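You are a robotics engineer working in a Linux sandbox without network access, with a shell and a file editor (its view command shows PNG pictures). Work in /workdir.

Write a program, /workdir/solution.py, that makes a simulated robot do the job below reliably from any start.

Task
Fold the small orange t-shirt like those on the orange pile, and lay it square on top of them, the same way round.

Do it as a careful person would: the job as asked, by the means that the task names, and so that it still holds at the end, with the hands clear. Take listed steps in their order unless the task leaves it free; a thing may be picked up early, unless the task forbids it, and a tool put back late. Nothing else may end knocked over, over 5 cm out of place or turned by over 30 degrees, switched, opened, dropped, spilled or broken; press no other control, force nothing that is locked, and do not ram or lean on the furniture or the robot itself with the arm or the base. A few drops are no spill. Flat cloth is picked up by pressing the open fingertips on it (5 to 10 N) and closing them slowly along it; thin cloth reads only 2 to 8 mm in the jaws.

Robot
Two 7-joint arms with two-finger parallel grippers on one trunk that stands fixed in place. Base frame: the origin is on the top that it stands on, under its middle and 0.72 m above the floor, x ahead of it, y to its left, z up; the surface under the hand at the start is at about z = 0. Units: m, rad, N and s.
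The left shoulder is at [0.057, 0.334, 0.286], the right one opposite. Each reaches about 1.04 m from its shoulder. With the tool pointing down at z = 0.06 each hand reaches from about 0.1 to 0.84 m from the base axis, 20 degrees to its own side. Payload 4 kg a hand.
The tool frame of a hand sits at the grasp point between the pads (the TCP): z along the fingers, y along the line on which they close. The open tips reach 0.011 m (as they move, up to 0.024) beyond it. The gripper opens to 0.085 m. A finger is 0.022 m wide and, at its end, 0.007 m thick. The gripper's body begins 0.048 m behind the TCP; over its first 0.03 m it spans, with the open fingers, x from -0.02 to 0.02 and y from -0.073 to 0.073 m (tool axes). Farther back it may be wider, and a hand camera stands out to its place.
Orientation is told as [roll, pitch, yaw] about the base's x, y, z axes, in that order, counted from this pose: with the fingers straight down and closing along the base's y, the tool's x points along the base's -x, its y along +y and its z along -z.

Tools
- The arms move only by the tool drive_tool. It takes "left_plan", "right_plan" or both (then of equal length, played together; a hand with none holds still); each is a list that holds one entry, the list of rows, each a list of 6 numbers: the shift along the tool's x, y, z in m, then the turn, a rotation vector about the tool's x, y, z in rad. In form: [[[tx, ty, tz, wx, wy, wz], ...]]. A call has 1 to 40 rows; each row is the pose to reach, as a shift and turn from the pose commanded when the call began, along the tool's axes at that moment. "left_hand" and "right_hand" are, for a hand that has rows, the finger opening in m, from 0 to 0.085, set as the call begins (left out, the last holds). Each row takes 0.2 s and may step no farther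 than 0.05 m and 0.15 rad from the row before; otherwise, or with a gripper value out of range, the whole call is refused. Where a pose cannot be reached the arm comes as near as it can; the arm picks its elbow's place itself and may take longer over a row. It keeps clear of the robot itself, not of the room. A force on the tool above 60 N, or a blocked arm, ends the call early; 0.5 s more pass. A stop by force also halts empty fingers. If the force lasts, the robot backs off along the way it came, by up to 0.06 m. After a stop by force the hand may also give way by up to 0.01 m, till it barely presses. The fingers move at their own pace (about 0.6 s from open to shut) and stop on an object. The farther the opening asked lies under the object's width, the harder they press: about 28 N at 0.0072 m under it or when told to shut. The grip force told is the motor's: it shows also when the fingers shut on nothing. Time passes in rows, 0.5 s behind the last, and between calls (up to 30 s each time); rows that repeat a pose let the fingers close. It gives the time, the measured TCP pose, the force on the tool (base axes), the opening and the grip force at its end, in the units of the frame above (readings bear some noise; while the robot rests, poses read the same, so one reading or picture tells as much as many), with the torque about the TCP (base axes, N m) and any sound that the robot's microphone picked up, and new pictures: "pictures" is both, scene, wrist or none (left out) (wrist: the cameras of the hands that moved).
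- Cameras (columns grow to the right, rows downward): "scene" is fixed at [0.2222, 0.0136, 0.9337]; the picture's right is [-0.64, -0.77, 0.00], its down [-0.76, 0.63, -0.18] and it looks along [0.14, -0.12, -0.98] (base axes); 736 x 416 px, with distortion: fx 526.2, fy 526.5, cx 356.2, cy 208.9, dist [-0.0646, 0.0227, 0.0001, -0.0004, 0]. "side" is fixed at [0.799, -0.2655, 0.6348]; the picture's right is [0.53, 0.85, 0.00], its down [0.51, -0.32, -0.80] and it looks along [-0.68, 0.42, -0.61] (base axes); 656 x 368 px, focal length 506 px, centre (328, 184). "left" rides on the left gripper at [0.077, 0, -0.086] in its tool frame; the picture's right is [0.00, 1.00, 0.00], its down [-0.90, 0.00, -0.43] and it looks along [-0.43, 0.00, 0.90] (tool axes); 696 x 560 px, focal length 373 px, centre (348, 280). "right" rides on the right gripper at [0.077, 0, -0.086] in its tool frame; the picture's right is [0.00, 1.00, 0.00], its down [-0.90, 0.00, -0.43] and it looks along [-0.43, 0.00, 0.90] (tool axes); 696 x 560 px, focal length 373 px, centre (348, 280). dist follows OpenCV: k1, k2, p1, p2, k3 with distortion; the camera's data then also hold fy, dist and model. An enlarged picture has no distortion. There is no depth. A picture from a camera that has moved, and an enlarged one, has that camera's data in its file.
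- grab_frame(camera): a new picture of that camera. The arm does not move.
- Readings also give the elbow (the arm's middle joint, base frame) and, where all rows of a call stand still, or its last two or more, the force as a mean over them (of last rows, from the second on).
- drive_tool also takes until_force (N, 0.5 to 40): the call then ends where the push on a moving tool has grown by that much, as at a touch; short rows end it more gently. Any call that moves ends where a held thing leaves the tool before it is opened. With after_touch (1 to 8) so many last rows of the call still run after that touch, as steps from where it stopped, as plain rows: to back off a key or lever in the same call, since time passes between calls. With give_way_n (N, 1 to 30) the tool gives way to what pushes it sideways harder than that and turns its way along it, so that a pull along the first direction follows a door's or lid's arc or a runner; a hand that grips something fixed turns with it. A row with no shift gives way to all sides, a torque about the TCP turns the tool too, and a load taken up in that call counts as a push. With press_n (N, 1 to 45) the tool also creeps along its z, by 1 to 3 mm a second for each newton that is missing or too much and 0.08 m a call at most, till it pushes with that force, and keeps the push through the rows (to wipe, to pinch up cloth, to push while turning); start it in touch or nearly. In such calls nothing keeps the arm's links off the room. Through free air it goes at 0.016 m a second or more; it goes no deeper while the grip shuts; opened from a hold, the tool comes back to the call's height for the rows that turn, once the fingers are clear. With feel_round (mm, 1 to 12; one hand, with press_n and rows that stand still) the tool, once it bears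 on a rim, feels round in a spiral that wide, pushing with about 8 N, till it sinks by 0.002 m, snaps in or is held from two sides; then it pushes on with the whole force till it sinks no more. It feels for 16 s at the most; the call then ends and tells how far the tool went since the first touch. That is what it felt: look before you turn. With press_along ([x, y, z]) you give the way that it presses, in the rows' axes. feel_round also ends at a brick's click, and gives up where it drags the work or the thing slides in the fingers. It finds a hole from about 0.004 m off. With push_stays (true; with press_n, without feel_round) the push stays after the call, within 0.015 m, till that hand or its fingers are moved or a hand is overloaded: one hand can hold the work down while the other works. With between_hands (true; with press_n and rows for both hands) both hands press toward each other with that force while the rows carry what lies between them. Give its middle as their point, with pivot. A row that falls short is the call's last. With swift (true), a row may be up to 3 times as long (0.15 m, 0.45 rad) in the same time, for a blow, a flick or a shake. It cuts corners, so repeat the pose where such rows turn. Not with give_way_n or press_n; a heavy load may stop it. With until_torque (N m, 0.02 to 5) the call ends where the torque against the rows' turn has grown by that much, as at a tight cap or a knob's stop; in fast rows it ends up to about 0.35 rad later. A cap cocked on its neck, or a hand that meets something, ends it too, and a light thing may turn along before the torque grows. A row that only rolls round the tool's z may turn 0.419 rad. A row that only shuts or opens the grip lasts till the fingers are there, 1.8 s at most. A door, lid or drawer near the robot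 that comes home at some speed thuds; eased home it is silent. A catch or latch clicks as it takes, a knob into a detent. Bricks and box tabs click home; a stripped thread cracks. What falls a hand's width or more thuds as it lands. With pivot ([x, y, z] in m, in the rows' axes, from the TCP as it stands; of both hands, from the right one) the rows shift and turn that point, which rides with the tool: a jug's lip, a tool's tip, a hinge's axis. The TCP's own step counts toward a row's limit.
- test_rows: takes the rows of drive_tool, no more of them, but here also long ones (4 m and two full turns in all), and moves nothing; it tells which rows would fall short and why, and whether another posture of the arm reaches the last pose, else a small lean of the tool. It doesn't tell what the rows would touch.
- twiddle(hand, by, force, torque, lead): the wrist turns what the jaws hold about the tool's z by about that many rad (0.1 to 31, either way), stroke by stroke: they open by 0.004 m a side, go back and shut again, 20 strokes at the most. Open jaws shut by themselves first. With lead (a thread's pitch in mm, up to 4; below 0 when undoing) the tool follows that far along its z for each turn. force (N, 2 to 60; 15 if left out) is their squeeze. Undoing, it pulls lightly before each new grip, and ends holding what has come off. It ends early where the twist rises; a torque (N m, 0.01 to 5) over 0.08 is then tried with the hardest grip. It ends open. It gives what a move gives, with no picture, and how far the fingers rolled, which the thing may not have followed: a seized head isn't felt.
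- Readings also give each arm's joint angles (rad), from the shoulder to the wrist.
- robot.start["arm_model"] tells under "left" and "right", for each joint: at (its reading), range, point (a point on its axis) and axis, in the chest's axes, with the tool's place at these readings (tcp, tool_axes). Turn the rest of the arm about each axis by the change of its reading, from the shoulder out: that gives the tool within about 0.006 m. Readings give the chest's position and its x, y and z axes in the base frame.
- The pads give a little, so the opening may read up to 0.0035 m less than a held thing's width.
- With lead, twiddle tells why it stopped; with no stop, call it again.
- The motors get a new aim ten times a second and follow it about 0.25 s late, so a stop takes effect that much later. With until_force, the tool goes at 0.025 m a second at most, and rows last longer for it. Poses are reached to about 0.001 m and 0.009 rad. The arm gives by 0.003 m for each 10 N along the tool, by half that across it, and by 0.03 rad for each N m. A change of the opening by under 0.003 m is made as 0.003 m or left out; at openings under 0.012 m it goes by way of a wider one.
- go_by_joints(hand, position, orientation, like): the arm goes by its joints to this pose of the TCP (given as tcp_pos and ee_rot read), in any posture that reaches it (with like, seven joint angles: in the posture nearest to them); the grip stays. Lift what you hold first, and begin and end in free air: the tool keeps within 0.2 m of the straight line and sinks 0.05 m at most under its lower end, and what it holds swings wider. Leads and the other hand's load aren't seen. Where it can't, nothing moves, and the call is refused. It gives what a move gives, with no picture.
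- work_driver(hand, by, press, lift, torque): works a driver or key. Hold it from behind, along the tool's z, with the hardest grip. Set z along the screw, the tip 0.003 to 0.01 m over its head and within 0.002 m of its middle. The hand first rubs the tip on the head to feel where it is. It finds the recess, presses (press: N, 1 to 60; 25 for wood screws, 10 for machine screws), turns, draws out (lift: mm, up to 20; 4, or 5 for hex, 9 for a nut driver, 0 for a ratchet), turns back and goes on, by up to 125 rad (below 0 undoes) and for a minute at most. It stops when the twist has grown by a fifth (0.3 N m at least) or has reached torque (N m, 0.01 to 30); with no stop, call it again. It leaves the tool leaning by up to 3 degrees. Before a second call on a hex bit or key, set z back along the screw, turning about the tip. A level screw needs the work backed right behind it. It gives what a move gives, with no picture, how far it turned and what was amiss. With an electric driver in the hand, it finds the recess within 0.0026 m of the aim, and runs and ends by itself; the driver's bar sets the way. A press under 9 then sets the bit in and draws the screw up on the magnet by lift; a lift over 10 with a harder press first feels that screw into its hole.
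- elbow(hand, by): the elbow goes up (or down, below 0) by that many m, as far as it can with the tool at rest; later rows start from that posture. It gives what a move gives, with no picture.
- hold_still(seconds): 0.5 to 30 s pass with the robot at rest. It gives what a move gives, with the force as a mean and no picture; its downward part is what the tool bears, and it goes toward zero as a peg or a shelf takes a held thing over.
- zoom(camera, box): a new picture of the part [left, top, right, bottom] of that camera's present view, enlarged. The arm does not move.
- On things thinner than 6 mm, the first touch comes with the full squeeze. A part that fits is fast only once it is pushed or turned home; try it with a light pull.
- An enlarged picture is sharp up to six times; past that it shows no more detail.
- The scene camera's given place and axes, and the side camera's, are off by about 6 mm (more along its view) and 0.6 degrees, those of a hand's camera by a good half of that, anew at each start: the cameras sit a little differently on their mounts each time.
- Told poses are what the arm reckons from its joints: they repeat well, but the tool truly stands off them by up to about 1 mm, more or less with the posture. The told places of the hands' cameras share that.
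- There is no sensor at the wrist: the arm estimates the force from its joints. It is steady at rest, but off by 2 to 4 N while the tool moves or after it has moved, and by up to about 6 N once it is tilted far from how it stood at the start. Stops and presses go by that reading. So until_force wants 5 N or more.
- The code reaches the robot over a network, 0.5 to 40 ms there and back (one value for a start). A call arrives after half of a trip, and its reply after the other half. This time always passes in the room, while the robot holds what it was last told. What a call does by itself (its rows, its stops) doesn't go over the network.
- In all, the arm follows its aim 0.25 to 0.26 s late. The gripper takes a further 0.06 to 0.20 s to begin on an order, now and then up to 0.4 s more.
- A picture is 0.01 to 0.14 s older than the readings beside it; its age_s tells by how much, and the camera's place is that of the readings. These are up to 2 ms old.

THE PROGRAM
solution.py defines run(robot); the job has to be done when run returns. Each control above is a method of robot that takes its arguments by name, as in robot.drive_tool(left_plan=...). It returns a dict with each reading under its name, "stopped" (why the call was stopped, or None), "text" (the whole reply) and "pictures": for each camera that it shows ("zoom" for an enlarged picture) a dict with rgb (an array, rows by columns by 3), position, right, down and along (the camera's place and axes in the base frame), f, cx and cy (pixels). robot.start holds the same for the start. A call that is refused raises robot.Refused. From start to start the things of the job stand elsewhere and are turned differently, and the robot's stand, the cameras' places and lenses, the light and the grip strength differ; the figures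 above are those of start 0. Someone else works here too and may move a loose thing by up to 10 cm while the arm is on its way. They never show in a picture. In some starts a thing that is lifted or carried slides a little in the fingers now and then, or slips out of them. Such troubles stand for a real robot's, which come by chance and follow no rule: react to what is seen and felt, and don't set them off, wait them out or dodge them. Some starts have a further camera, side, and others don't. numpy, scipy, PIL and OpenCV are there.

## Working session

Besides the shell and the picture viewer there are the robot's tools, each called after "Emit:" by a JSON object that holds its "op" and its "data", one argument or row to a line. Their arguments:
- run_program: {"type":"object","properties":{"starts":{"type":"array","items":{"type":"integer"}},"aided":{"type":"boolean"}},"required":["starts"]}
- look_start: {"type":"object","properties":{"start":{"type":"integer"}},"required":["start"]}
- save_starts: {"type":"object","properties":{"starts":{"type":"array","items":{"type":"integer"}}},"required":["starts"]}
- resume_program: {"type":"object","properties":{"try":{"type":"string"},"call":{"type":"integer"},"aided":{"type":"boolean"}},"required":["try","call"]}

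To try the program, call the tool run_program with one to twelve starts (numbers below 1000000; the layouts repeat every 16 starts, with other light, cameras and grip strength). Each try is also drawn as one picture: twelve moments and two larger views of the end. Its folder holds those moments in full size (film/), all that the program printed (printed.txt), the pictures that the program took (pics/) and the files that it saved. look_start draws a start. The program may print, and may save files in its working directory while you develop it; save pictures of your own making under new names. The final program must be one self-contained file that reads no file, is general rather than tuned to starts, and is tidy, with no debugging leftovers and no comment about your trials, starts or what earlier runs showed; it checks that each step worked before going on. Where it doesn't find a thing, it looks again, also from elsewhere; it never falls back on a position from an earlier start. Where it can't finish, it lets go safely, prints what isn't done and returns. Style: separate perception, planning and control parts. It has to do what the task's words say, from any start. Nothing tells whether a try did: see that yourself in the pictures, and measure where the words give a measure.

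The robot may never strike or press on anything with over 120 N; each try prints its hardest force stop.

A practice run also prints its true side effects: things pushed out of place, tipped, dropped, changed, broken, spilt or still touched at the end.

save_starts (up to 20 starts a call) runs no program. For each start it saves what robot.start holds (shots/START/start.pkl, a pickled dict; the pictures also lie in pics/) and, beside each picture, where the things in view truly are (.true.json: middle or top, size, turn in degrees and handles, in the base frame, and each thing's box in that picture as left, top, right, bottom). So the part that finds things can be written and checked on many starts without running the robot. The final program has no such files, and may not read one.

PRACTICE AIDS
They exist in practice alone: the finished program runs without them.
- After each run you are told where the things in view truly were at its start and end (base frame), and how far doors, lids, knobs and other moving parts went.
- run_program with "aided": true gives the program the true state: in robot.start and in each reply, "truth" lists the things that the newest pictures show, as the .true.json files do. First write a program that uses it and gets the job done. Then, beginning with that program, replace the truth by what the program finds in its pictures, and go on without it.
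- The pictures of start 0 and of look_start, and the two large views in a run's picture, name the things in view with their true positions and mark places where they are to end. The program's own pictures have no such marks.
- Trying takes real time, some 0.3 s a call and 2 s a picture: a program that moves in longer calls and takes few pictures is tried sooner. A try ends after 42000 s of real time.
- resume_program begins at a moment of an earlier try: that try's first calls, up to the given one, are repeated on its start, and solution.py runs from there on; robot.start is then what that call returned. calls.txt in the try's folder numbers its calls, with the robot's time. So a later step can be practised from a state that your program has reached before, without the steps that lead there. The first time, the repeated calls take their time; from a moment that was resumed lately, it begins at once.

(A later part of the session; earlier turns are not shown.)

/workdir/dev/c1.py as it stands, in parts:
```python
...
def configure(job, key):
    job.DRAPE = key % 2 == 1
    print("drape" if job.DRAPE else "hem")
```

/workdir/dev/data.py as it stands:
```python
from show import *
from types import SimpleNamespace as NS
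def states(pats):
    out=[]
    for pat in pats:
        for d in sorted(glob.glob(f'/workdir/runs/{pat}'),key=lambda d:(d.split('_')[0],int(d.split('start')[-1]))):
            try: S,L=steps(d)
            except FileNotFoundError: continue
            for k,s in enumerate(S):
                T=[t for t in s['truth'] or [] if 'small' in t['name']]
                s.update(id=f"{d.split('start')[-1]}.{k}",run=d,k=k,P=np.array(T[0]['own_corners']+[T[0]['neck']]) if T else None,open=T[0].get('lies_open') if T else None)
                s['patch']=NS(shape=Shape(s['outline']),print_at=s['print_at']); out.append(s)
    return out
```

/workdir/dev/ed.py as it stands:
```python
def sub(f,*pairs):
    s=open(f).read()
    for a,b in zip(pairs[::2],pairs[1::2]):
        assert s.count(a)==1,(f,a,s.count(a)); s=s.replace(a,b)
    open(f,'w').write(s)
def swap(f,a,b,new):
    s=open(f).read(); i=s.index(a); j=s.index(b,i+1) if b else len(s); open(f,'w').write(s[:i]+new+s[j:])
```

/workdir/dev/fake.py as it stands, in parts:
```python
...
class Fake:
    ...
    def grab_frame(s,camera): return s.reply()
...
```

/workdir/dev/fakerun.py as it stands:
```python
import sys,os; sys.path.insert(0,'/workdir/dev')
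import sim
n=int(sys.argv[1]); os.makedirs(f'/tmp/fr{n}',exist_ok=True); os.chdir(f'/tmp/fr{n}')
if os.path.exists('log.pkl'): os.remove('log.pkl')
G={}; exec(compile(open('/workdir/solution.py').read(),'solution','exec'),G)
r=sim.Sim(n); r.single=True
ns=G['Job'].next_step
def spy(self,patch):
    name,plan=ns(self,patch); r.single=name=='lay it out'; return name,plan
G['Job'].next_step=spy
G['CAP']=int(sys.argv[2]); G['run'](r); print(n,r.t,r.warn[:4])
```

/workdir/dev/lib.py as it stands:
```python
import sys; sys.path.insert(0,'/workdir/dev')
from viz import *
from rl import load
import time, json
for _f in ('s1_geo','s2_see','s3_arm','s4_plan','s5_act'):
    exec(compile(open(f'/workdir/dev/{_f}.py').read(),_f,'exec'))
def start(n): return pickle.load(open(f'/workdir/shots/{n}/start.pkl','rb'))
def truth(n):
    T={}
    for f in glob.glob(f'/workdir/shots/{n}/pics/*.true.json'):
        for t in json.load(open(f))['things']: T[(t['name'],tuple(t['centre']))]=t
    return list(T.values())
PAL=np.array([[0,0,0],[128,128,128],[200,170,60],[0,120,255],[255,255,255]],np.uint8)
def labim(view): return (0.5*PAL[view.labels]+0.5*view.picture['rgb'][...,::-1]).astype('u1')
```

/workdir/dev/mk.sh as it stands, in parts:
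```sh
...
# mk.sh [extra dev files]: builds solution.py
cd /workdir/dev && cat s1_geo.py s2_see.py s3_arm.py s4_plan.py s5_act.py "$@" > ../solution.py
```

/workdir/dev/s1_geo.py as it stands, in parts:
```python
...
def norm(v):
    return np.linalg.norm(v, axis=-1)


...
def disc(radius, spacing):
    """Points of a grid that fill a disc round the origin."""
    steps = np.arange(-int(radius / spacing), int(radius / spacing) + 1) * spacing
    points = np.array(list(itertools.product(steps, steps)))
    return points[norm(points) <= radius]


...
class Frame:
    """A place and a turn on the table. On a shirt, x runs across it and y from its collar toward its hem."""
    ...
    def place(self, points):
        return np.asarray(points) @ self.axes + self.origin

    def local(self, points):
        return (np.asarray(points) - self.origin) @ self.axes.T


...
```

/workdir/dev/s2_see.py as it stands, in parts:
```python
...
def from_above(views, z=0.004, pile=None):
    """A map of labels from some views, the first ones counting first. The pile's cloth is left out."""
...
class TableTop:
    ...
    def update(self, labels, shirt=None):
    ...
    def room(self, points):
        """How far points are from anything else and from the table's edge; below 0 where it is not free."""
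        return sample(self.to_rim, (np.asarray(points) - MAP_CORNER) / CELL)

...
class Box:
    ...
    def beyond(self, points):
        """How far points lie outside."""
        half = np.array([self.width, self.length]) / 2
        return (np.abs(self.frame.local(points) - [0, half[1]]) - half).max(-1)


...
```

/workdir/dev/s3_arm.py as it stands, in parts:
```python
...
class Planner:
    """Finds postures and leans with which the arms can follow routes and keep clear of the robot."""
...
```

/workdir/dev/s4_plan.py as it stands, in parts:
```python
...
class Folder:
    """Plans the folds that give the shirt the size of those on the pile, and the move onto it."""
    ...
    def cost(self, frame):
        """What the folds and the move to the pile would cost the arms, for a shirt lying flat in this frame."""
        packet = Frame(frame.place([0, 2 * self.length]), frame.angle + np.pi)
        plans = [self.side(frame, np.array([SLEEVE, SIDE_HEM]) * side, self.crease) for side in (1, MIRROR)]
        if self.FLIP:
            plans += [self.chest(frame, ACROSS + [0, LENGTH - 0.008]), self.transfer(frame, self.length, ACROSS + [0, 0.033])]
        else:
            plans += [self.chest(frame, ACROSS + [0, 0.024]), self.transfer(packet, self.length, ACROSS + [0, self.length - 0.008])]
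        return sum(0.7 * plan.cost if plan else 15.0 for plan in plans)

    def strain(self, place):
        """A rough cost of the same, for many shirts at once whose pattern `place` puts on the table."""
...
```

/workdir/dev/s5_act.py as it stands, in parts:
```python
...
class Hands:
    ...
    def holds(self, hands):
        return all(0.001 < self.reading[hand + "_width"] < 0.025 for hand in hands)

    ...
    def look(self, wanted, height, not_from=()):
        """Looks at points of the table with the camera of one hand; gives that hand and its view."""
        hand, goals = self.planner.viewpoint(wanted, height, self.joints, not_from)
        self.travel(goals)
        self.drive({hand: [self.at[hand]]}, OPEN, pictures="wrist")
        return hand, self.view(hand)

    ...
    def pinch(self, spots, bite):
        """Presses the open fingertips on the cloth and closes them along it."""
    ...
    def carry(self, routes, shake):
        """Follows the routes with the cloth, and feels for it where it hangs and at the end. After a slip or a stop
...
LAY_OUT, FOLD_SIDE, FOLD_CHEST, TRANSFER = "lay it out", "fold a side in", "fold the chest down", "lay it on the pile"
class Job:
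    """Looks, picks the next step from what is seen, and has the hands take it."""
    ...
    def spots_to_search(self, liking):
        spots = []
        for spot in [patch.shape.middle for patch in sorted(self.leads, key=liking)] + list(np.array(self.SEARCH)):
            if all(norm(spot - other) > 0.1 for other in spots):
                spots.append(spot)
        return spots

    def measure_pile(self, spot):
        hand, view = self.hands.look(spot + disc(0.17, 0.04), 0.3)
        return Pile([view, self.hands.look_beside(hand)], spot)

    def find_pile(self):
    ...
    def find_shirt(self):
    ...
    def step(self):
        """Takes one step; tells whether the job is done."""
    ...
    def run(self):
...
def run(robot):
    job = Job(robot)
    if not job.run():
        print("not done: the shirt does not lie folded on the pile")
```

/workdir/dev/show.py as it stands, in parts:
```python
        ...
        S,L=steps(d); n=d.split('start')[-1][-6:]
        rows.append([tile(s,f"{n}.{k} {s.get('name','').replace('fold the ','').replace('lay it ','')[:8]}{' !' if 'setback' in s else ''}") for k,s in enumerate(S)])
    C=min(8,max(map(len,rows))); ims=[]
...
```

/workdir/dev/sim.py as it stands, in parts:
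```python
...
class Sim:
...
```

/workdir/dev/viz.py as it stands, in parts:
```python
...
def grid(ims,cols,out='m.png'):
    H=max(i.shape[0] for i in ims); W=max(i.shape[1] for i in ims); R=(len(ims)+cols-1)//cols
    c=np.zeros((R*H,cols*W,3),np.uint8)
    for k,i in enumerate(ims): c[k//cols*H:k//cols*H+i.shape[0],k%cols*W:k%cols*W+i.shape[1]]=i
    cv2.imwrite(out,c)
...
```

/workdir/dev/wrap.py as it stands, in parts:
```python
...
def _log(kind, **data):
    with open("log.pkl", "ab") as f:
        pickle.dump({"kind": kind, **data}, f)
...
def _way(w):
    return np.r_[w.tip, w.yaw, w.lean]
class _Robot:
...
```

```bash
        for camera in sorted(robot.start["pictures"], key=lambda name: (name in HANDS, name == "scene")):
            labels = from_above([self.hands.view(camera)], 0.02)
            self.table.update(labels)
            self.leads += [patch for patch in patches_on(labels) if norm(patch.shape.middle) < 0.85]

    # ----------------------------------------------------------------------- looking

    def spots_to_search(self, liking):
        spots = []
        for spot in [patch.shape.middle for patch in sorted(self.leads, key=liking)] + list(np.array(self.SEARCH)):
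            if all(norm(spot - other) > 0.1 for other in spots):
                spots.append(spot)
        return spots

    def measure_pile(self, spot):
        hand, view = self.hands.look(spot + disc(0.17, 0.04), 0.3)
        return Pile([view, self.hands.look_beside(hand)], spot)

    def find_pile(self):
        spots = self.spots_to_search(lambda patch: (patch.print_at is None, -patch.shape.area))
        spots = ([self.pile.box.middle] if self.pile else []) + spots
        for _ in range(len(spots) + 3):
            if not spots:
                break
            try:
                pile = self.measure_pile(spots.pop(0))
            except Setback:
                continue
            if pile.seen.whole and pile.box and pile.top > 0.018:
                self.pile = pile
                return
            spots.insert(0 if not pile.seen.whole else len(spots), pile.seen.shape.middle)
        raise Setback("the pile was not found")

    def survey(self, wanted):
        """The shirt as seen from above, with more looks while a part of it is out of sight; or None."""
        views, patch = [], None
        while len(views) < 3 and (not views or (patch and not patch.whole)):
            height = np.clip(0.9 * np.ptp(wanted, axis=0).max(), 0.32, 0.46)
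            views.insert(0, self.hands.look(wanted, height, [view.position for view in views])[1])
            if np.mean(views[0].labels_at(self.pile.box.inside[None], self.pile.top) == TABLE) > 0.05:
                self.find_pile()
            labels = from_above(views, pile=self.pile)
            patch = next((patch for patch in patches_on(labels) if patch.shape.area > 0.012), None)
            if patch and not patch.whole:
                wanted = (patch.cut[::4, None] + disc(0.06, 0.04)).reshape(-1, 2)
                if len(views) == 1:
                    wanted = np.vstack([wanted[::3], evenly(patch.shape.outline, 0.02)])
        self.table.update(labels, patch)
        return patch

    def find_shirt(self):
        spots = [spot for spot in self.spots_to_search(lambda patch: -patch.shape.area)
                 if self.pile.box.beyond(spot) > 0.02]
        for wanted in [self.expected] * (self.expected is not None) + [spot + disc(0.26, 0.05) for spot in spots]:
            patch = self.survey(wanted)
            if patch:
                self.expected = patch.shape.middle + disc(0.26, 0.05)
                return patch
        self.on_pile = [self.pile.box.middle]
        raise Setback("the shirt was not found on the table")

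    def still_there(self, plan, patch, views):
        """Whether the hovering hands see the cloth where the survey saw it."""
        steps = np.arange(-0.06, 0.06, 0.003)
        for hand, view in views.items():
            points = plan.pinch[hand].tip[:2] + np.stack(np.meshgrid(steps, steps), -1)
            labels, inside = view.labels_at(points, 0.004), patch.shape.distance(points)
            missing, extra = (labels == TABLE) & (inside < -0.012), (labels == CLOTH) & (inside > 0.016)
            if np.mean(missing | (extra & (self.pile.box.beyond(points) > 0.03))) > 0.06:
                return False
        return True

    def lies_on_pile(self):
        """Whether the shirt lies square on the pile, with its print over the one below."""
        box, after = self.pile.box, self.measure_pile(self.pile.box.middle)
        shift, overhang = box.frame.local(after.print_at) - box.frame.local(self.pile.print_at), box.beyond(after.seen.shape.outline).max()
        print(f"on the pile: print {1000 * norm(shift):.0f} mm from the one below, overhang {1000 * overhang:.0f} mm")
        return np.abs(shift).max() < 0.025 and overhang < 0.03

    # ----------------------------------------------------------------------- deciding

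    @property
    def folder(self):
        return Folder(self.planner, self.pile, self.hands.joints)

    def next_fold(self, patch):
        """The step that follows the folds made so far, or no plan if the shirt does not lie as they should leave it."""
        shape, folder = patch.shape, self.folder
        box = folded_box(patch) or Box(shape, self.angle)
        if box.filled > 0.8 and abs(box.width - 2 * folder.crease) < 0.025 and box.sticks_out < 0.025:
            if abs(box.length - LENGTH) < 0.04 and patch.print_at is None:
                self.angle = box.frame.angle
                return FOLD_CHEST, folder.chest(box.frame, end_spots(shape, box, not folder.FLIP))
            if abs(box.length - folder.length) < 0.025 and (patch.print_at is None) == folder.FLIP:
                self.find_pile()
                return TRANSFER, self.folder.transfer(box.frame, box.length, end_spots(shape, box, folder.FLIP, 0.018 if folder.FLIP else 0.008))
        for side in (1, -1):
            frame, crease = half_folded(shape, self.angle, side, folder.crease) or (None, None)
            if frame and patch.print_at is None:
                self.angle = frame.angle
                return FOLD_SIDE, folder.side_of(shape, frame, -side, crease)
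        return None, None

    def first_fold(self, patch, parts):
        """The fold of one side if the shirt lies flat on its face where it can be folded, else None.
        Each time that it is laid out anew for a small fault, a little more is let pass."""
        frame, misfit = body_frame(patch.shape, parts)
        if misfit > 0.025 or patch.print_at is not None:
            return None
        lenience, folder = min(self.refused, 3), self.folder
        reach = min(abs(sleeve_end(patch.shape, frame, side)[0]) for side in (-1, 1))
        plans = [folder.side_of(patch.shape, frame, side) for side in (1, -1)]
        if misfit > 0.011 + 0.004 * lenience or reach < 0.195 - 0.008 * lenience or not all(plans) \\
                or folder.cost(frame) > 14.9:
            self.refused += 1
            return None
        self.angle, self.refused = frame.angle, 0
        return max(plans, key=lambda plan: plan.cost)

    def in_a_row(self, kind):
        return len(list(itertools.takewhile(kind.__eq__, reversed(self.holds))))

    def lay_plan(self, choices, middle):
        """The plan for the first of these choices of holds that the arms can carry out."""
        for holds in choices:
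            plan = self.planner.best([candidate for hold in holds for candidate in
                                      lay_candidates(hold, middle, self.planner, self.folder)], self.hands.joints)
            if plan:
                self.holds.append(holds[0].kind)
                plan.shake = self.SHAKE and holds[0].kind == "ends"
                return plan
        raise Setback("no hold on the shirt is within reach")

    def next_lay(self, patch, collar, hem):
        """The best way to lift the shirt and lay it out again."""
        known = []
        if collar.score > 0.4:
            known.append((collar.score + 0.45 - 0.3 * self.in_a_row("collar"), collar_holds(collar, patch.print_at is not None)))
        if hem.score > 0.55:
            known.append((hem.score - 0.25 * self.in_a_row("hem"), hem_holds(hem)))
        known = [holds for score, holds in sorted(known, key=lambda choice: -choice[0]) if score > 0.45]
        if all(kind in ("collar", "hem") for kind in ([None] * 6 + self.holds)[-6:]):
            known = []
        return self.lay_plan(known + blind_holds(patch.shape, self.last_ends, self.in_a_row("tip"))[:6], patch.shape.middle)

    def next_step(self, patch):
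        name, plan = (None, None) if self.angle is None else self.next_fold(patch)
        if plan:
            return name, plan
        if self.angle is not None:
            self.angle, self.holds = None, []
        parts = find_collar(patch.shape), find_hem(patch.shape)
        plan = self.first_fold(patch, parts)
        return (FOLD_SIDE, plan) if plan else (LAY_OUT, self.next_lay(patch, *parts))

    # ----------------------------------------------------------------------- doing

    def carry_out(self, name, plan):
        """Takes the planned step, and notes where the shirt should lie after it."""
        self.hands.carry_out(plan)
        self.last_ends = [way.tip[:2] for way in plan.release.values()]
        start, end = (np.mean([way.tip[:2] for way in ways.values()], 0) for ways in (plan.pinch, plan.release))
        if name == LAY_OUT:
            hung = np.mean([route[-len(DESCENT)].tip[:2] for route in plan.carry.values()], 0)
            self.expected = end + 0.36 * (hung - end) + disc(0.28, 0.05)
        elif name == FOLD_CHEST:
            self.expected = end + 0.17 * (start - end) + disc(0.17, 0.04)

    def take_off_pile(self):
        print("take it off the pile")
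        spot, self.angle, self.holds = self.on_pile.pop(0), None, []
        plan = self.lay_plan([[Hold.by_tip(spot, axis, self.pile.top + 0.006)] for axis in self.pile.box.frame.axes],
                             self.pile.box.middle)
        self.hands.hover(plan)
        self.carry_out(LAY_OUT, plan)
        self.on_pile = []

    def step(self):
        """Takes one step; tells whether the job is done."""
        if self.pile is None:
            self.find_pile()
        if self.on_pile:
            self.take_off_pile()
            return False
        patch = self.find_shirt()
        name, plan = self.next_step(patch)
        print(name)
        views = self.hands.hover(plan)
        self.doubted = not self.doubted and not self.still_there(plan, patch, views)
        if self.doubted:
            raise Setback("the shirt has been moved")
        self.carry_out(name, plan)
        if name != TRANSFER:
            return False
        self.on_pile = [0.75 * end + 0.25 * self.pile.box.middle for end in self.last_ends] + [self.pile.box.middle]
        return self.lies_on_pile()

    def run(self):
        for _ in range(self.STEPS):
            try:
                if self.step():
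                    return True
            except (Setback, self.hands.robot.Refused) as trouble:
                print("setback:", trouble)
        return False


def run(robot):
    job = Job(robot)
    if not job.run():
        print("not done: the shirt does not lie folded on the pile")
''')
sub('s5_act.py','class Job:','''LAY_OUT, FOLD_SIDE, FOLD_CHEST, TRANSFER = "lay it out", "fold a side in", "fold the chest down", "lay it on the pile"


class Job:''')
sub('s2_see.py','''        self.filled = float(''','''        self.inside = evenly(self.rim(-0.022), 0.005)
        self.filled = float(''')
E
cat sim.py; ls ../shots
```

```text
"""dry run with a rough cloth (projective dynamics, no self-collision) and flat-shaded pictures"""
from lib import *
import scipy.sparse as sp, scipy.sparse.linalg as sl, os
from scipy.spatial import Delaunay
class Cloth:
    def __init__(s,c,rng):
        P=np.vstack([PATTERN,[p for p in evenly(PATTERN,0.024) if norm(PATTERN-p).min()>0.012],[p for p in (disc(.36,.024)+[0,.21]) if FLAT.distance(p)<-0.012]])
        T=Delaunay(P).simplices; T=T[FLAT.distance(P[T].mean(1))<-0.002]; s.P,s.T=P,T
        E={}
        for t in T:
            for k in range(3): E.setdefault(tuple(sorted((t[k],t[(k+1)%3]))),[]).append(t[(k+2)%3])
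        e=np.array(list(E)); n=len(P); s.l=norm(P[e[:,0]]-P[e[:,1]])
        s.D=sp.csr_matrix((np.tile([1.,-1],len(e)),(np.repeat(np.arange(len(e)),2),e.ravel())),(len(e),n)); s.Dt=s.D.T.tocsr()
        B=[]
        for (a,b),o in E.items():
            if len(o)==2:
                i=[a,b]+o; w=np.linalg.svd(np.vstack([P[i].T,np.ones(4)]))[2][-1]; r=np.zeros(n); r[i]=w; B.append(r)
        B=sp.csr_matrix(np.array(B)); s.k=60.; s.A=(sp.eye(n)+s.k*s.Dt@s.D+0.8*B.T@B).tocsc()
        s.pins={}; s.fac(); s.order=np.zeros(n); s.t=0; s.bed=lambda x:0*x[:,0]
        q=Frame((0,0),rng.uniform(0,6.3)).place(P-[0,.21]); s.x=np.c_[q[:,0]*.3+.03*np.sin(q[:,1]*25)+c[0],.04*np.sin(q[:,0]*30)+c[1],q[:,1]+.3]; s.v=0*s.x
        for _ in range(250): s.step({})
        s.x[:,:2]+=c-s.x[:,:2].mean(0)
    def fac(s):
        w=np.zeros(len(s.P))
        for i,_ in s.pins.values(): w[i]=300
        s.w=w; s.lu=sl.splu((s.A+sp.diags(w)).tocsc())
    def step(s,tips,dt=0.02):
        y=s.x+s.v*dt*0.8-[0,0,9.8*dt*dt]; x=s.x+s.v*dt*0.5; goal=0*x; bed=s.bed(s.x); f=getattr(s,'f',0*x)
        for h,(i,off) in s.pins.items(): goal[i]=tips[h][0]+off@tips[h][1].T
        for _ in range(6):
            d=s.D@x; d*=(s.l/np.maximum(norm(d),1e-6))[:,None]
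            x=s.lu.solve(y+f+s.k*(s.Dt@d)+s.w[:,None]*goal)
            f[:,2]=np.maximum(0,f[:,2]+1.5*(bed-x[:,2])); f[:,:2]+=1.5*(s.x-x)[:,:2]; f[:,:2]*=np.minimum(1,0.7*f[:,2]/(norm(f[:,:2])+1e-9))[:,None]
        s.f=f; s.v=(x-s.x)/dt; s.x=x; s.t+=dt; up=x[:,2]>bed+0.02; s.order[up]=s.t
class Refused(Exception): pass
class Sim:
    Refused=Refused
    def __init__(s,n,seed=0):
        s.start=start(n); T=truth(n); s.T=T; s.rng=np.random.default_rng(n+100*seed); s.pl=Planner(s.start); s.arms=s.pl.arms
        s.q={h:np.array(s.start[h+'_joint angles']) for h in HANDS}; s.w=dict.fromkeys(HANDS,0.085); s.t=0; s.n=n; s.warn=[]
        s.cmd={h:tuple(x[0] for x in s.arms[h].forward(s.q[h][None])[:2]) for h in HANDS}
        g=lambda k:[t for t in T if k in t['name']]
        s.cloth=Cloth(np.array(g('small')[0]['centre'][:2]),s.rng)
        lay=n%16; s.tab=Frame({2:(-.05,.1),6:(-.05,.05),14:(-.05,.05),8:(0,.1),9:(-.1,0),15:(-.15,.15)}.get(lay,(0,0)),0)
        if lay==5: s.tab=Frame(np.array([0.449,-0.40])-Frame((0,0),-2.356).place([.265,.4]),-2.356)
        s.piles=[]
        for t in sorted(g('folded'),key=lambda t:t['centre'][2]):
            a=np.radians(t['yaw']); a=a if left_of(heading(a))@s.tab.axes[0]>0 else a+np.pi
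            s.piles.append(Frame(Frame(t['centre'][:2],a).place([0,-.1145]),a))
        s.cloth.bed=lambda x:0.042*np.clip(1-(np.abs(s.piles[-1].local(x[:,:2])-[0,.1145])-[.1,.12]).max(1)/.02,0,1)
        s.things=[(Frame(s.tab.place([.435,-.4]),s.tab.angle),(.095,.125),.04,(150,145,130)),(Frame(s.tab.place([.265,.4]),s.tab.angle),(.021,.067),.03,(190,140,72))]
        if os.environ.get('FLAT'):
            c=s.cloth; P=c.P-[0,.21]; n_=heading(s.rng.uniform(0,6.3)); P=P-2*np.maximum(0,P@n_-0.08)[:,None]*n_
            c.x=at_height(Frame((.3,-.08) if lay==5 else (.33+s.tab.origin[0]*.6,-.05+s.tab.origin[1]),s.rng.uniform(0,6.3)).place(.8*(P-P.mean(0))*[s.rng.choice([-1,1]),1]),0.); c.v*=0
        s.start['pictures']={c:s.render(p) for c,p in s.start['pictures'].items()}
    def render(s,p):
        p={k:v for k,v in p.items() if k not in('dist','fy')}; H,W=p['rgb'].shape[:2]; im=np.zeros((H,W,3),'u1'); im[:]=(130,110,55)
        def poly(P,col):
            u,v=proj(p,P)
            if u.min()>-9000 and np.abs([u,v]).max()<2e4: cv2.fillPoly(im,[np.round(np.c_[u,v]*4).astype('i4')],col,shift=2)
        for x in np.arange(-.1,.57,.068):
            for y in np.arange(-.53,.64,.118): poly(at_height(s.tab.place([[x,y],[x+.068,y],[x+.068,y+.118],[x,y+.118]]),0),(135,160,155))
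        for f,(a,b),z,col in s.things: poly(at_height(f.place([[-a,-b],[a,-b],[a,b],[-a,b]]),z),col)
        K=[([[0,0],[sx*.032,0],[0,sy*.042]],(250,245,230) if sx*sy>0 else (90,120,140)) for sx in(1,-1) for sy in(1,-1)]
        half=HALF_PATTERN[:4]+[(.0945,.022),(.0945,.229)]
        for f,z in zip(s.piles,(.02,.042)):
            poly(at_height(f.place(half+[(-x,y) for x,y in half[::-1]]),z),(225,120,55))
            for k,col in K: poly(at_height(f.place(k+PRINT_AT),z),col)
        c=s.cloth; X=c.x.copy(); X[:,2]=np.maximum(X[:,2],c.bed(X))+0.004+0.015*(c.bed(X)>.03)
        for t in c.T[np.argsort(c.order[c.T].mean(1)+100*excess((c.x[:,2]-c.bed(X))[c.T].mean(1),0.02))]:
            m=c.P[t].mean(0)-PRINT_AT; col=(225,120,55); cr=lambda A:left_of((A[1]-A[0])[:2])@(A[2]-A[0])[:2]
            if abs(m[0])/.036+abs(m[1])/.046<1 and cr(X[t])*cr(c.P[t])<0: col=(250,245,230) if m[0]*m[1]>0 else (90,120,140)
            poly(X[t],col)
        return {**p,'rgb':im}
    def cam(s,h):
        p,R=s.cmd[h]; A=EYE_AXES/norm(EYE_AXES)[:,None]@R.T
        return s.render(dict(rgb=np.zeros((560,696,3)),position=p+R@EYE,right=A[0],down=A[1],along=A[2],f=373,cx=348,cy=280))
    def reply(s,pics=()):
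        r={'stopped':None,'time_s':s.t,'text':'','pictures':{h:s.cam(h) for h in pics}}
        for h in HANDS:
            p,R=s.cmd[h]; r[h+'_tcp_pos']=p.tolist(); r[h+'_ee_rot']=Rotation.from_matrix(R@TOOL_DOWN).as_euler('xyz').tolist(); r[h+'_joint angles']=s.q[h].tolist()
            r[h+'_width']=0.004 if h in s.cloth.pins else s.w[h]; r[h+'_wrist_force']=[0,0,8.]
        return r
    def tips(s): return {h:(p+R[:,2]*TIP,R) for h,(p,R) in s.cmd.items()}
    def check(s):
        g=least_gap(*s.arms['left'].body(s.q['left']),*s.arms['right'].body(s.q['right']))
        if g<0: s.warn.append(f'collide {g:.3f}')
    def drive_tool(s,**k):
        P={h:np.array(k[h+'_plan'][0]) for h in HANDS if h+'_plan' in k}; c0=dict(s.cmd); c=s.cloth
        for h in P:
            w=k.get(h+'_hand',s.w[h]); tip,R=s.tips()[h]
            if w>0.01 and h in c.pins: del c.pins[h]; c.fac()
            if w==0 and s.w[h]>0:
                d=norm(c.x[:,:2]-tip[:2]); i=[]
                for j in np.argsort(d):
                    if d[j]<0.022 and not(i and s.single) and all(norm(c.P[j]-c.P[o])>0.035 for o in i): i.append(j)
                if i: c.pins[h]=(np.array(i),np.c_[c.x[i,:2]-tip[:2],np.zeros(len(i))]@R); c.fac()
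            s.w[h]=w; X=np.vstack([np.zeros(6),P[h]]); Rr=Rotation.from_rotvec(X[:,3:])
            assert len(P[h])<=40 and norm(np.diff(X[:,:3],axis=0)).max()<=0.05 and (Rr[:-1].inv()*Rr[1:]).magnitude().max()<=0.15,'row too long'
        for i in range(len(next(iter(P.values())))):
            bad=False; t0=s.tips()
            for h in P:
                p=c0[h][0]+c0[h][1]@P[h][i,:3]; R=c0[h][1]@Rotation.from_rotvec(P[h][i,3:]).as_matrix()
                q,m=s.arms[h].solve(s.q[h][None],p,R,5); s.q[h]=q[0]; s.cmd[h]=(p,R)
                if m[0]>0.005: s.warn.append(f'short {h} {p.round(2)}'); bad=True; s.cmd[h]=tuple(x[0] for x in s.arms[h].forward(q)[:2])
            s.check(); s.t+=0.2; t1=s.tips()
            if c.pins or np.abs(c.v).max()>0.02:
                for a in np.arange(1,11)/10: c.step({h:(t0[h][0]+a*(t1[h][0]-t0[h][0]),t1[h][1]) for h in HANDS})
            if bad: break
        s.t+=0.5; return s.reply(P if k.get('pictures') else ())
    def go_by_joints(s,hand,position,orientation,like):
        s.cmd[hand]=(np.array(position),Rotation.from_euler('xyz',orientation).as_matrix()@TOOL_DOWN); q0=s.q[hand]; s.t+=1+3*np.abs(like-q0).max()
        for a in np.linspace(0,1,12): s.q[hand]=q0+a*(like-q0); s.check()
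        return s.reply()
if __name__=='__main__':
    import io,contextlib,traceback
    for n in map(int,sys.argv[2:]):
        t=time.time(); r=Sim(n); job=Job(r); job.STEPS=int(sys.argv[1]); ims=[]; ns=job.next_step
        def spy(patch):
            t1=time.time(); name,plan=ns(patch); pickle.dump(patch.shape.outline,open(f'/tmp/o_{n}_{len(ims)}.pkl','wb')); r.single=name=='lay it out'; im=np.repeat((job.table.field>0)[...,None]*np.uint8(160),3,2); px=lambda p:((np.asarray(p)[...,:2]-MAP_CORNER)/CELL)[...,::-1].astype('i4')
            cv2.fillPoly(im,[px(patch.shape.outline)],(0,120,255)); cv2.polylines(im,[px(job.pile.box.rim())],True,(0,0,255),2)
            if patch.print_at is not None: cv2.circle(im,tuple(px(patch.print_at).tolist()),9,(255,255,255),-1)
            for h,rt in {h:[plan.pinch[h]]+plan.carry[h] for h in plan.pinch}.items():
                col=(0,255,0) if h=='left' else (255,0,0); cv2.polylines(im,[px([w.tip for w in rt])],False,col,3); cv2.circle(im,tuple(px(rt[0].tip).tolist()),7,col,-1)
            im=cv2.resize(np.ascontiguousarray(im[::-1,::-1][130:530,170:720]),None,fx=.36,fy=.36,interpolation=cv2.INTER_AREA)
            cv2.putText(im,f'{n} {name[-10:]} {plan.cost:.1f} {time.time()-t1:.0f}s',(2,140),0,.4,(0,255,255),1); ims.append(im); return name,plan
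        job.next_step=spy; out=io.StringIO()
        with contextlib.redirect_stdout(out):
            try: ok=job.run()
            except Exception: ok='EXC '+traceback.format_exc()[-700:]
        L=out.getvalue().splitlines()
        print(n,ok,f'sim {r.t:.0f} cpu {time.time()-t:.0f}',' '.join(l if l.startswith(('setback','pile')) else l.split()[-1] for l in L),r.warn[:3],flush=True)
        if ims: grid(ims,job.STEPS,f'/tmp/sim_{n}.png')
0
1
10
1000
1005
11
12
123461
13
14
15
16
17
2
20015
21
3
31
37
4
47
5
53
6
7
777777
8
9
```

```bash
cd /workdir/dev; export OMP_NUM_THREADS=1 OPENBLAS_NUM_THREADS=1; python - <<'E'
from ed import *
sub('s4_plan.py','if plan else 15.0 for','if plan else 30.0 for')
sub('s5_act.py','folder.cost(frame) > 14.9','folder.cost(frame) > 12 + 4 * lenience',
'''        shift, overhang = box.frame.local(after.print_at) - box.frame.local(self.pile.print_at), box.beyond(after.seen.shape.outline).max()
''','''        shift = box.frame.local(after.print_at) - box.frame.local(self.pile.print_at)
        overhang = box.beyond(after.seen.shape.outline).max()
''')
sub('sim.py','Planner(s.start)','Planner(s.start,None)',"assert len(P[h])<=40 and norm(np.diff(X[:,:3],axis=0)).max()<=0.05","assert len(P[h])<=40 and norm(np.diff(X[:,:3],axis=0)).max()<=(0.15 if k.get('swift') else 0.05)",'job.table.field>0','job.table.to_rim>0',
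"l.startswith(('setback','pile'))","l.startswith(('setback','on the'))","r.warn[:3],flush","job.holds,r.warn[:3],flush",'job.STEPS=int(sys.argv[1]);','job.STEPS=int(sys.argv[1]); job.SHAKE=n%2; Folder.FLIP=bool(os.environ.get("FLIP"));')
swap('wrap.py','def run(robot):',None,'''def run(robot):
    t0 = time.time()
    robot = _Robot(robot)
    _log("start", r={a: b for a, b in robot.start.items() if a not in ("pictures", "text")})
    if not robot.start["pictures"]:
        robot.start = {**robot.start, "pictures": {**robot.grab_frame(camera="scene")["pictures"]}}
    job = Job(robot)
    decide, carry_out, measure, take_off, names = job.next_step, job.hands.carry_out, job.measure_pile, job.take_off_pile, []
    def seen(outline, print_at=None, whole=True):
        _log("seen", n=robot.n, outline=outline, print_at=print_at, whole=whole, truth=robot.truth, angle=job.angle,
             free=np.packbits(job.table.to_rim > 0), t=job.hands.reading["time_s"], clock=time.time() - t0)
    def spy_step(patch):
        t = time.process_time()
        seen(patch.shape.outline, patch.print_at, patch.whole)
        name, plan = decide(patch)
        names.append(job.holds[-1] if name == LAY_OUT else name)
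        print("#" + names[-1])
        _log("plan", name=name, short=names[-1], cost=plan.cost, cpu=time.process_time() - t, refused=job.refused,
             routes={h: np.array([_way(w) for w in [plan.pinch[h]] + plan.carry[h]]) for h in plan.pinch})
        return name, plan
    def spy_take_off():
        seen(job.pile.box.rim())
        _log("plan", name="off", short="off", routes={})
        take_off()
    def spy_carry(plan):
        robot.film = True
        try:
            carry_out(plan)
        finally:
            robot.film = False
    def spy_pile(spot):
        p = measure(spot)
        _log("pile", n=robot.n, top=p.top, print_at=p.print_at, outline=p.seen.shape.outline, truth=robot.truth,
             box=p.box and (p.box.frame.origin, p.box.frame.angle, p.box.width, p.box.length, p.box.sticks_out))
        return p
    job.next_step, job.hands.carry_out, job.measure_pile, job.take_off_pile = spy_step, spy_carry, spy_pile, spy_take_off
    import io, contextlib
    out = io.StringIO()
    with contextlib.redirect_stdout(out):
        try:
            configure(job, int(round(robot.start["left_tcp_pos"][0] * 1e4)) + int(round(robot.start["right_tcp_pos"][2] * 1e4)))
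            for k in range(CAP):
                late = time.time() - t0 - 60 * MINUTES
                if late > 0 and (job.angle is None or job.on_pile or late > 1200):
                    if not job.on_pile:
                        patch = job.find_shirt()
                        seen(patch.shape.outline, patch.print_at, patch.whole)
                    break
                try:
                    if job.step():
                        print("DONE")
                        if late > -60 * AGAIN:
                            break
                except (Setback, robot.Refused) as trouble:
                    _log("setback", text=str(trouble), n=robot.n)
                    print("setback:", trouble)
        except Exception:
            print("EXC", traceback.format_exc()[-400:])
    _log("end", text=out.getvalue())
    lines = [l for l in out.getvalue().splitlines() if l not in (LAY_OUT, FOLD_SIDE, FOLD_CHEST, TRANSFER)]
    for a, b in ((FOLD_SIDE, "S"), (FOLD_CHEST, "C"), (TRANSFER, "T"), ("#", ""), ("setback: the", "!"), ("take it off the pile", "off"),
                 ("on the pile: print", "p"), ("mm from the one below, overhang", "o")):
        lines = [l.replace(a, b) for l in lines]
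    print(" | ".join(lines)[-600:])
''')
sub('show.py',"""{s.get('name','').replace('fold the ','').replace('lay it ','')[:8]}""","""{s.get('short',s.get('name','')).replace('fold ','').replace('the ','').replace('lay it ','')[:8]}""")
sub('fakerun.py',"G['CAP']=int(sys.argv[2]);","G['CAP']=int(sys.argv[2]); G['AGAIN']=1e4;")
E
(FLAT=1 timeout 560 python sim.py 8 0 5 > /tmp/a.txt 2>&1 &  timeout 560 python sim.py 10 9 2 > /tmp/b.txt 2>&1; wait); cat /tmp/a.txt /tmp/b.txt
```

```text
0 False sim 536 cpu 122 setback: the pile was not found setback: the pile was not found setback: the pile was not found setback: the pile was not found setback: the pile was not found setback: the pile was not found setback: the pile was not found setback: the pile was not found [] []
5 False sim 299 cpu 95 out out out out out out out out ['hem', 'hem', 'hem', 'tip', 'ends', 'collar', 'tip', 'collar'] []
9 False sim 423 cpu 150 out out out out out out out out in in ['tip', 'ends', 'hem', 'hem', 'hem', 'tip', 'collar', 'collar'] []
2 False sim 393 cpu 177 out out out out out out out out out out ['collar', 'collar', 'collar', 'tip', 'collar', 'collar', 'collar', 'tip', 'ends', 'tip'] []
```

```bash
cd /workdir/dev; export OMP_NUM_THREADS=1 OPENBLAS_NUM_THREADS=1; cat stack.py; python - <<'E'
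from viz import *
grid([cv2.imread(f'/tmp/sim_{n}.png') for n in (5,9,2)],1,'/workdir/m.png')
E
cat > t21.py <<'E'
import os; os.environ['FLAT']='1'
from sim import *
r=Sim(0); job=Job(r)
sp=job.spots_to_search(lambda patch: (patch.print_at is None, -patch.shape.area)); print(sp[:2])
p=job.measure_pile(sp[0]); print(p.top,p.seen.whole,p.box,p.seen.shape.area)
E
python t21.py
```

```text
import sys,cv2,numpy as np
ims=[cv2.imread(f'/tmp/sim_{n}.png') for n in sys.argv[1:]]; ims=[i for i in ims if i is not None]
cv2.imwrite('/workdir/m.png',np.vstack(ims))
[array([ 0.33224815, -0.06437522]), array([0.46010084, 0.34354825])]
0.01 False None 0.06438800026316917
```

View /workdir/m.png

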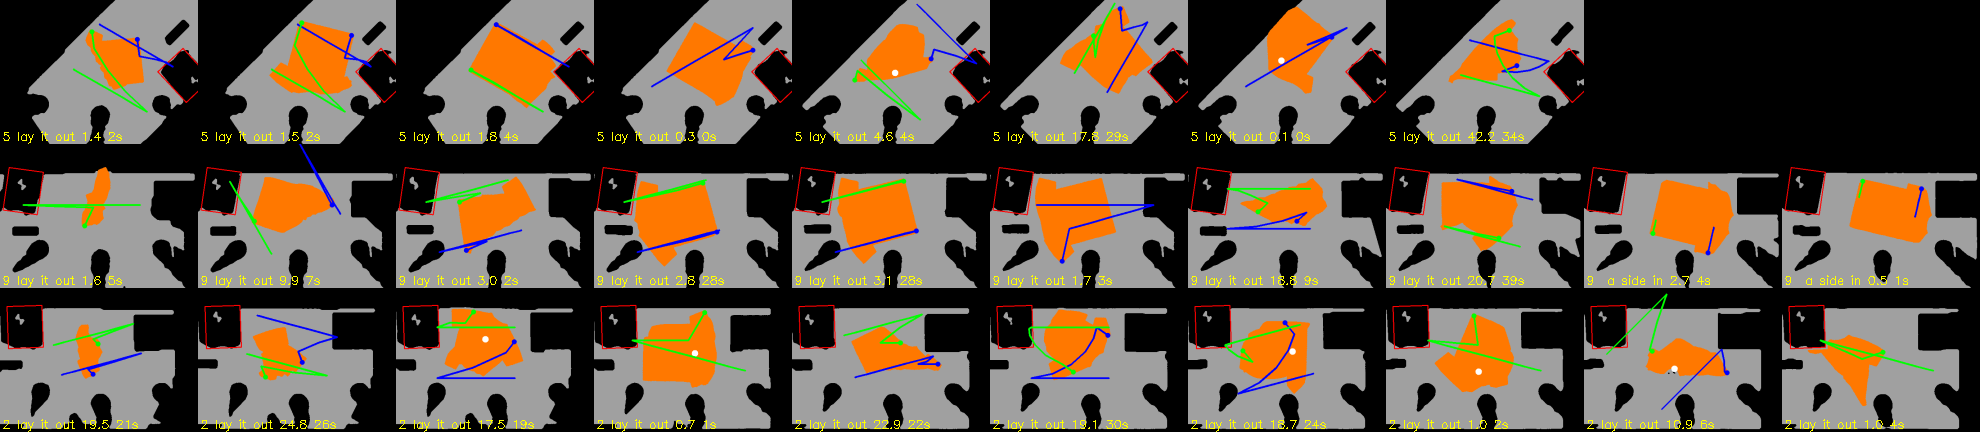

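```bash
cd /workdir/dev; export OMP_NUM_THREADS=1 OPENBLAS_NUM_THREADS=1; python - <<'E'
from ed import *
sub('s5_act.py','''            if pile.seen.whole and pile.box and pile.top > 0.018:
                self.pile = pile
                return
            spots.insert(0 if not pile.seen.whole else len(spots), pile.seen.shape.middle)
''','''            if pile.top < 0.018:         # a single shirt
                continue
            if pile.seen.whole and pile.box:
                self.pile = pile
                return
            spots.insert(0 if not pile.seen.whole else len(spots), pile.seen.shape.middle)
''')
E
cat > t22.py <<'E'
from sim import *
import io,contextlib
def setup(n):
    f=f'/tmp/job_{n}.pkl'
    r=Sim(n); job=Job(r); job.find_pile(); p=job.find_shirt()
    for c in ((.2,.1),(.2,-.15),(.45,0)): job.table.update(from_above([job.hands.look(np.array(c)+disc(.26,.05),.46)[1]],pile=job.pile),p)
    return r,job
if __name__=='__main__':
  for n in map(int,sys.argv[1:]):
    r,job=setup(n); T=job.table; O=MAP[::10,::10].reshape(-1,2); O=O[T.room(O)>0].astype(float); w=np.where(np.abs(BODY[:,0])>HALF_WIDTH+.02,.05,.12)
    for flip in (0,1):
        Folder.FLIP=bool(flip); F=job.folder; out=[]
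        for a in np.arange(24)*15:
            t=Frame((0,0),np.radians(a)); placed=lambda P:O+t.place(P)[:,None]
            c1=w@np.clip(1-T.room(placed(BODY))/.03,0,2.5)**2; c2=F.strain(placed); i=np.argmin(c1+c2); out.append((c1[i]+c2[i],a,O[i],c1[i],c2[i]))
        out.sort(key=lambda o:o[0])
        print(n,'flip' if flip else 'keep',*[f"{a}°{np.round(o,2)} {c1:.1f}+{c2:.1f}+{F.cost(Frame(o,np.radians(a))):.1f};" for _,a,o,c1,c2 in out[:6]],flush=True)
E
(timeout 560 python t22.py 0 5 9 15 4 > /tmp/a.txt 2>&1 &  timeout 560 python t22.py 2 6 8 14 1 > /tmp/b.txt 2>&1; wait); cat /tmp/a.txt /tmp/b.txt; python t15.py '009*' | cut -c1-1100
```

```text
0 keep 345°[ 0.2  -0.28] 0.1+3.1+36.9; 0°[ 0.24 -0.26] 0.0+3.6+38.9; 180°[0.24 0.24] 0.0+3.8+35.9; 165°[0.34 0.2 ] 0.0+4.2+33.5; 30°[ 0.38 -0.14] 0.1+4.8+33.4; 135°[0.46 0.08] 0.0+5.3+4.7;
0 flip 165°[0.34 0.2 ] 0.0+2.5+4.2; 345°[ 0.28 -0.24] 0.0+2.6+35.4; 0°[ 0.3  -0.26] 0.0+2.9+34.3; 30°[ 0.38 -0.14] 0.1+3.1+4.7; 180°[0.24 0.24] 0.0+3.6+8.3; 135°[0.46 0.08] 0.0+3.6+5.9;
5 keep 345°[ 0.2 -0.3] 0.0+2.9+35.9; 0°[ 0.22 -0.28] 0.2+3.7+63.4; 255°[ 0.12 -0.08] 0.1+3.9+90.1; 225°[0.16 0.04] 0.0+4.8+35.0; 240°[0.12 0.04] 0.0+4.9+62.8; 165°[0.3  0.18] 0.0+5.3+36.3;
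5 flip 345°[ 0.2 -0.3] 0.0+1.5+32.4; 0°[ 0.22 -0.28] 0.2+1.9+33.9; 255°[ 0.12 -0.06] 0.1+2.6+62.5; 165°[0.3  0.18] 0.0+3.6+37.4; 150°[0.4  0.12] 0.0+3.6+34.3; 225°[0.16 0.04] 0.0+4.0+33.2;
9 keep 195°[0.18 0.28] 0.0+3.0+62.1; 180°[0.22 0.28] 0.2+4.1+63.9; 0°[ 0.22 -0.26] 0.2+4.2+64.0; 345°[ 0.18 -0.26] 0.1+5.2+11.3; 15°[ 0.26 -0.18] 0.5+6.0+36.3; 165°[0.26 0.22] 0.8+7.1+64.1;
9 flip 15°[ 0.26 -0.18] 0.5+4.5+11.5; 180°[0.22 0.24] 0.2+5.1+35.8; 0°[ 0.22 -0.24] 0.2+5.1+36.1; 195°[0.18 0.28] 0.0+5.2+32.6; 165°[0.24 0.2 ] 1.4+4.8+9.2; 345°[ 0.18 -0.26] 0.1+6.7+34.3;
15 keep 285°[-0.1  -0.02] 2.5+12.2+120.0; 75°[0.34 0.14] 2.3+15.8+90.9; 300°[-0.1  -0.06] 2.4+15.8+120.0; 270°[-0.14  0.14] 3.5+15.5+92.8; 255°[-0.12  0.34] 2.1+17.3+91.6; 345°[ 0.16 -0.02] 1.1+18.5+120.0;
15 flip 75°[0.34 0.14] 2.3+9.1+61.5; 285°[-0.1  -0.02] 2.5+12.2+120.0; 60°[0.32 0.14] 2.0+13.3+63.2; 150°[0.2  0.18] 3.3+13.8+64.9; 135°[0.28 0.16] 3.2+14.4+96.3; 15°[ 0.18 -0.12] 3.2+14.5+94.2;
4 keep 90°[0.56 0.  ] 0.0+2.3+1.3; 195°[0.28 0.28] 0.0+2.8+32.0; 345°[ 0.2  -0.28] 0.1+3.6+10.1; 105°[0.54 0.1 ] 0.0+3.7+4.9; 180°[0.3  0.24] 0.0+3.7+34.7; 0°[ 0.3  -0.24] 0.0+3.7+8.9;
4 flip 90°[0.56 0.  ] 0.0+0.7+1.7; 195°[0.28 0.28] 0.0+2.1+32.9; 105°[0.54 0.1 ] 0.0+2.1+30.6; 180°[0.3  0.24] 0.0+2.6+9.3; 0°[ 0.3  -0.24] 0.0+2.6+9.2; 15°[ 0.34 -0.2 ] 0.0+3.0+7.8;
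2 keep 195°[0.22 0.28] 0.0+3.5+61.9; 180°[0.24 0.28] 0.0+4.5+63.7; 15°[ 0.3  -0.18] 0.1+6.0+37.6; 30°[ 0.34 -0.12] 0.0+7.1+37.7; 120°[0.46 0.22] 0.4+7.3+37.3; 45°[ 0.4  -0.06] 0.0+8.2+7.9;
2 flip 195°[0.24 0.28] 0.0+4.0+34.9; 15°[ 0.3  -0.18] 0.1+4.3+11.0; 180°[0.26 0.28] 0.0+5.0+35.9; 30°[ 0.34 -0.12] 0.0+5.3+9.9; 120°[0.46 0.22] 0.4+5.3+34.2; 45°[ 0.4  -0.06] 0.0+6.3+8.1;
6 keep 180°[0.22 0.24] 0.2+4.9+40.4; 0°[ 0.22 -0.22] 0.4+5.7+36.3; 15°[ 0.28 -0.24] 0.5+6.4+39.4; 165°[0.3  0.24] 0.1+7.1+39.4; 195°[0.18 0.26] 0.6+6.8+64.4; 30°[ 0.34 -0.12] 0.1+7.5+40.6;
6 flip 180°[0.22 0.24] 0.2+5.4+35.9; 0°[ 0.22 -0.22] 0.4+5.4+37.9; 30°[ 0.34 -0.12] 0.1+6.1+10.2; 15°[ 0.28 -0.24] 0.5+5.9+35.8; 165°[0.3  0.24] 0.1+6.7+34.9; 45°[ 0.4  -0.08] 0.1+7.0+35.3;
8 keep 180°[0.22 0.28] 0.1+3.0+63.6; 195°[0.22 0.26] 0.0+3.9+34.4; 45°[ 0.46 -0.08] 0.0+4.6+4.0; 30°[ 0.36 -0.14] 0.0+4.8+34.1; 150°[0.36 0.16] 0.3+4.8+34.1; 0°[ 0.22 -0.24] 0.8+4.8+38.9;
8 flip 45°[ 0.46 -0.08] 0.0+3.6+5.6; 30°[ 0.36 -0.14] 0.0+3.9+6.7; 150°[0.36 0.16] 0.3+3.9+35.3; 15°[ 0.26 -0.18] 0.5+4.2+13.1; 195°[0.22 0.26] 0.0+4.8+33.9; 180°[0.22 0.28] 0.1+5.1+34.2;
14 keep 180°[0.24 0.26] 0.0+4.0+38.9; 195°[0.18 0.28] 0.1+3.9+62.0; 0°[ 0.24 -0.22] 0.1+5.2+33.7; 15°[ 0.3  -0.22] 0.0+5.3+37.6; 165°[0.3  0.26] 0.1+7.1+64.1; 30°[ 0.34 -0.16] 0.2+7.1+34.7;
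14 flip 180°[0.26 0.26] 0.0+3.5+34.5; 15°[ 0.3  -0.22] 0.0+3.9+36.3; 0°[ 0.26 -0.22] 0.0+4.2+32.9; 30°[ 0.34 -0.16] 0.2+5.0+10.3; 195°[0.18 0.28] 0.1+5.2+32.9; 165°[0.3  0.26] 0.1+6.1+35.0;
1 keep 345°[ 0.2  -0.28] 0.1+2.3+37.1; 0°[ 0.3  -0.26] 0.0+2.5+35.4; 165°[0.34 0.2 ] 0.0+3.3+33.7; 180°[0.22 0.24] 0.3+3.3+38.5; 135°[0.46 0.08] 0.0+4.0+4.2; 150°[0.36 0.14] 0.0+4.3+33.8;
1 flip 0°[ 0.3  -0.26] 0.0+2.3+34.6; 165°[0.34 0.2 ] 0.0+2.5+5.3; 345°[ 0.28 -0.24] 0.0+2.8+35.9; 135°[0.46 0.08] 0.0+3.2+5.6; 180°[0.3 0.2] 0.0+3.4+32.6; 150°[0.36 0.14] 0.0+3.5+6.9;
0.05258282455238136
0.97:7:13+(14,14) 0.95:1.6+(14,14) 0.95:12.5+(14,14) 0.94:11.3+(14,14) 0.92:7.6+(14,14) 0.91:11.4+(14,14) 0.91:4.5+(14,14) 0.80:3.5+(14,14) 0.79:8.3+(13,14) 0.79:15.5+(14,14) 0.78:15.6+(14,14) 0.78:7:1+(14,14) 0.77:4.4+(14,14) 0.70:0.4+(14,8) 0.67:0.3+(14,14) 0.66:15.4+(14,13) 0.64:7:14+(14,14) 0.62:7:12+(12,14) 0.53:9.6x 0.51:0.5+(14,8) 0.51:0.1X 0.47:0.2X 0.44:12.2x 0.42:7:6x 0.40:6.1X 0.40:9.4x 0.40:15.2X 0.39:6.6+(12,8) 0.39:8.1X 0.39:6.4X 0.39:15.3x 0.37:4.3x 0.36:9.5x 0.35:3.3X 0.33:7.3x 0.33:8.6X 0.33:12.6x 0.32:7.1X 0.31:9.1X 0.29:7:7X 0.29:11.1X 0.27:12.3X 0.27:12.4+(8,12) 0.25:7:3x 0.24:4.1X 0.21:11.2X 0.20:15.1X 0.19:7.4x 0.17:12.1X 0.17:1.1X 0.17:4.2x 0.16:6.3X 0.16:3.2X 0.07:3.4x 0.04:0.6x 0.02:8.2x 0.00:8.5x 0.00:7:11x 0.00:7.2x 0.00:1.2x 

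0.97:12.6+ 0.96:15.5+ 0.96:3.5+ 0.94:4.5+ 0.93:8.6+ 0.93:11.4+ 0.91:7:0+ 0.91:0.3+ 0.83:1.4+ 0.82:1.3+ 0.81:0.4+ 0.79:7:7+ 0.76:15.6+ 0.71:12.4+ 0.69:12.3X 0.65:8.4+ 0.60:1.6X 0.59:9.5X 0.58:9.4X 0.56:6.2x 0.55:7:6X 0.53:4.4X 0.52:0.6+ 0.52:7:14X 0.51:7.5X 0.50:1.2X 0.50:0.2X 0.49:15.4X 0.48:8.5X 0.48:1.5X 0.47:3.4X 0.47:12.5X 0.46:7:3X 0.46:7:1X 0.45:0.5X 0.45:7:9+ 0.43:11.2X 0.43:9.2X 0.43:7:13X 0.41:7.3X 0.40:11.3X 0.40:4.3X 0.38:8.3X 0.38:3.1X 0.37:15.3x 0.36:7:10X 0.34:7.6X 0.34:7.4X 0.32:6.3X 0.32:7.2X 0.21:7:11X 0.19:7:12X 
```

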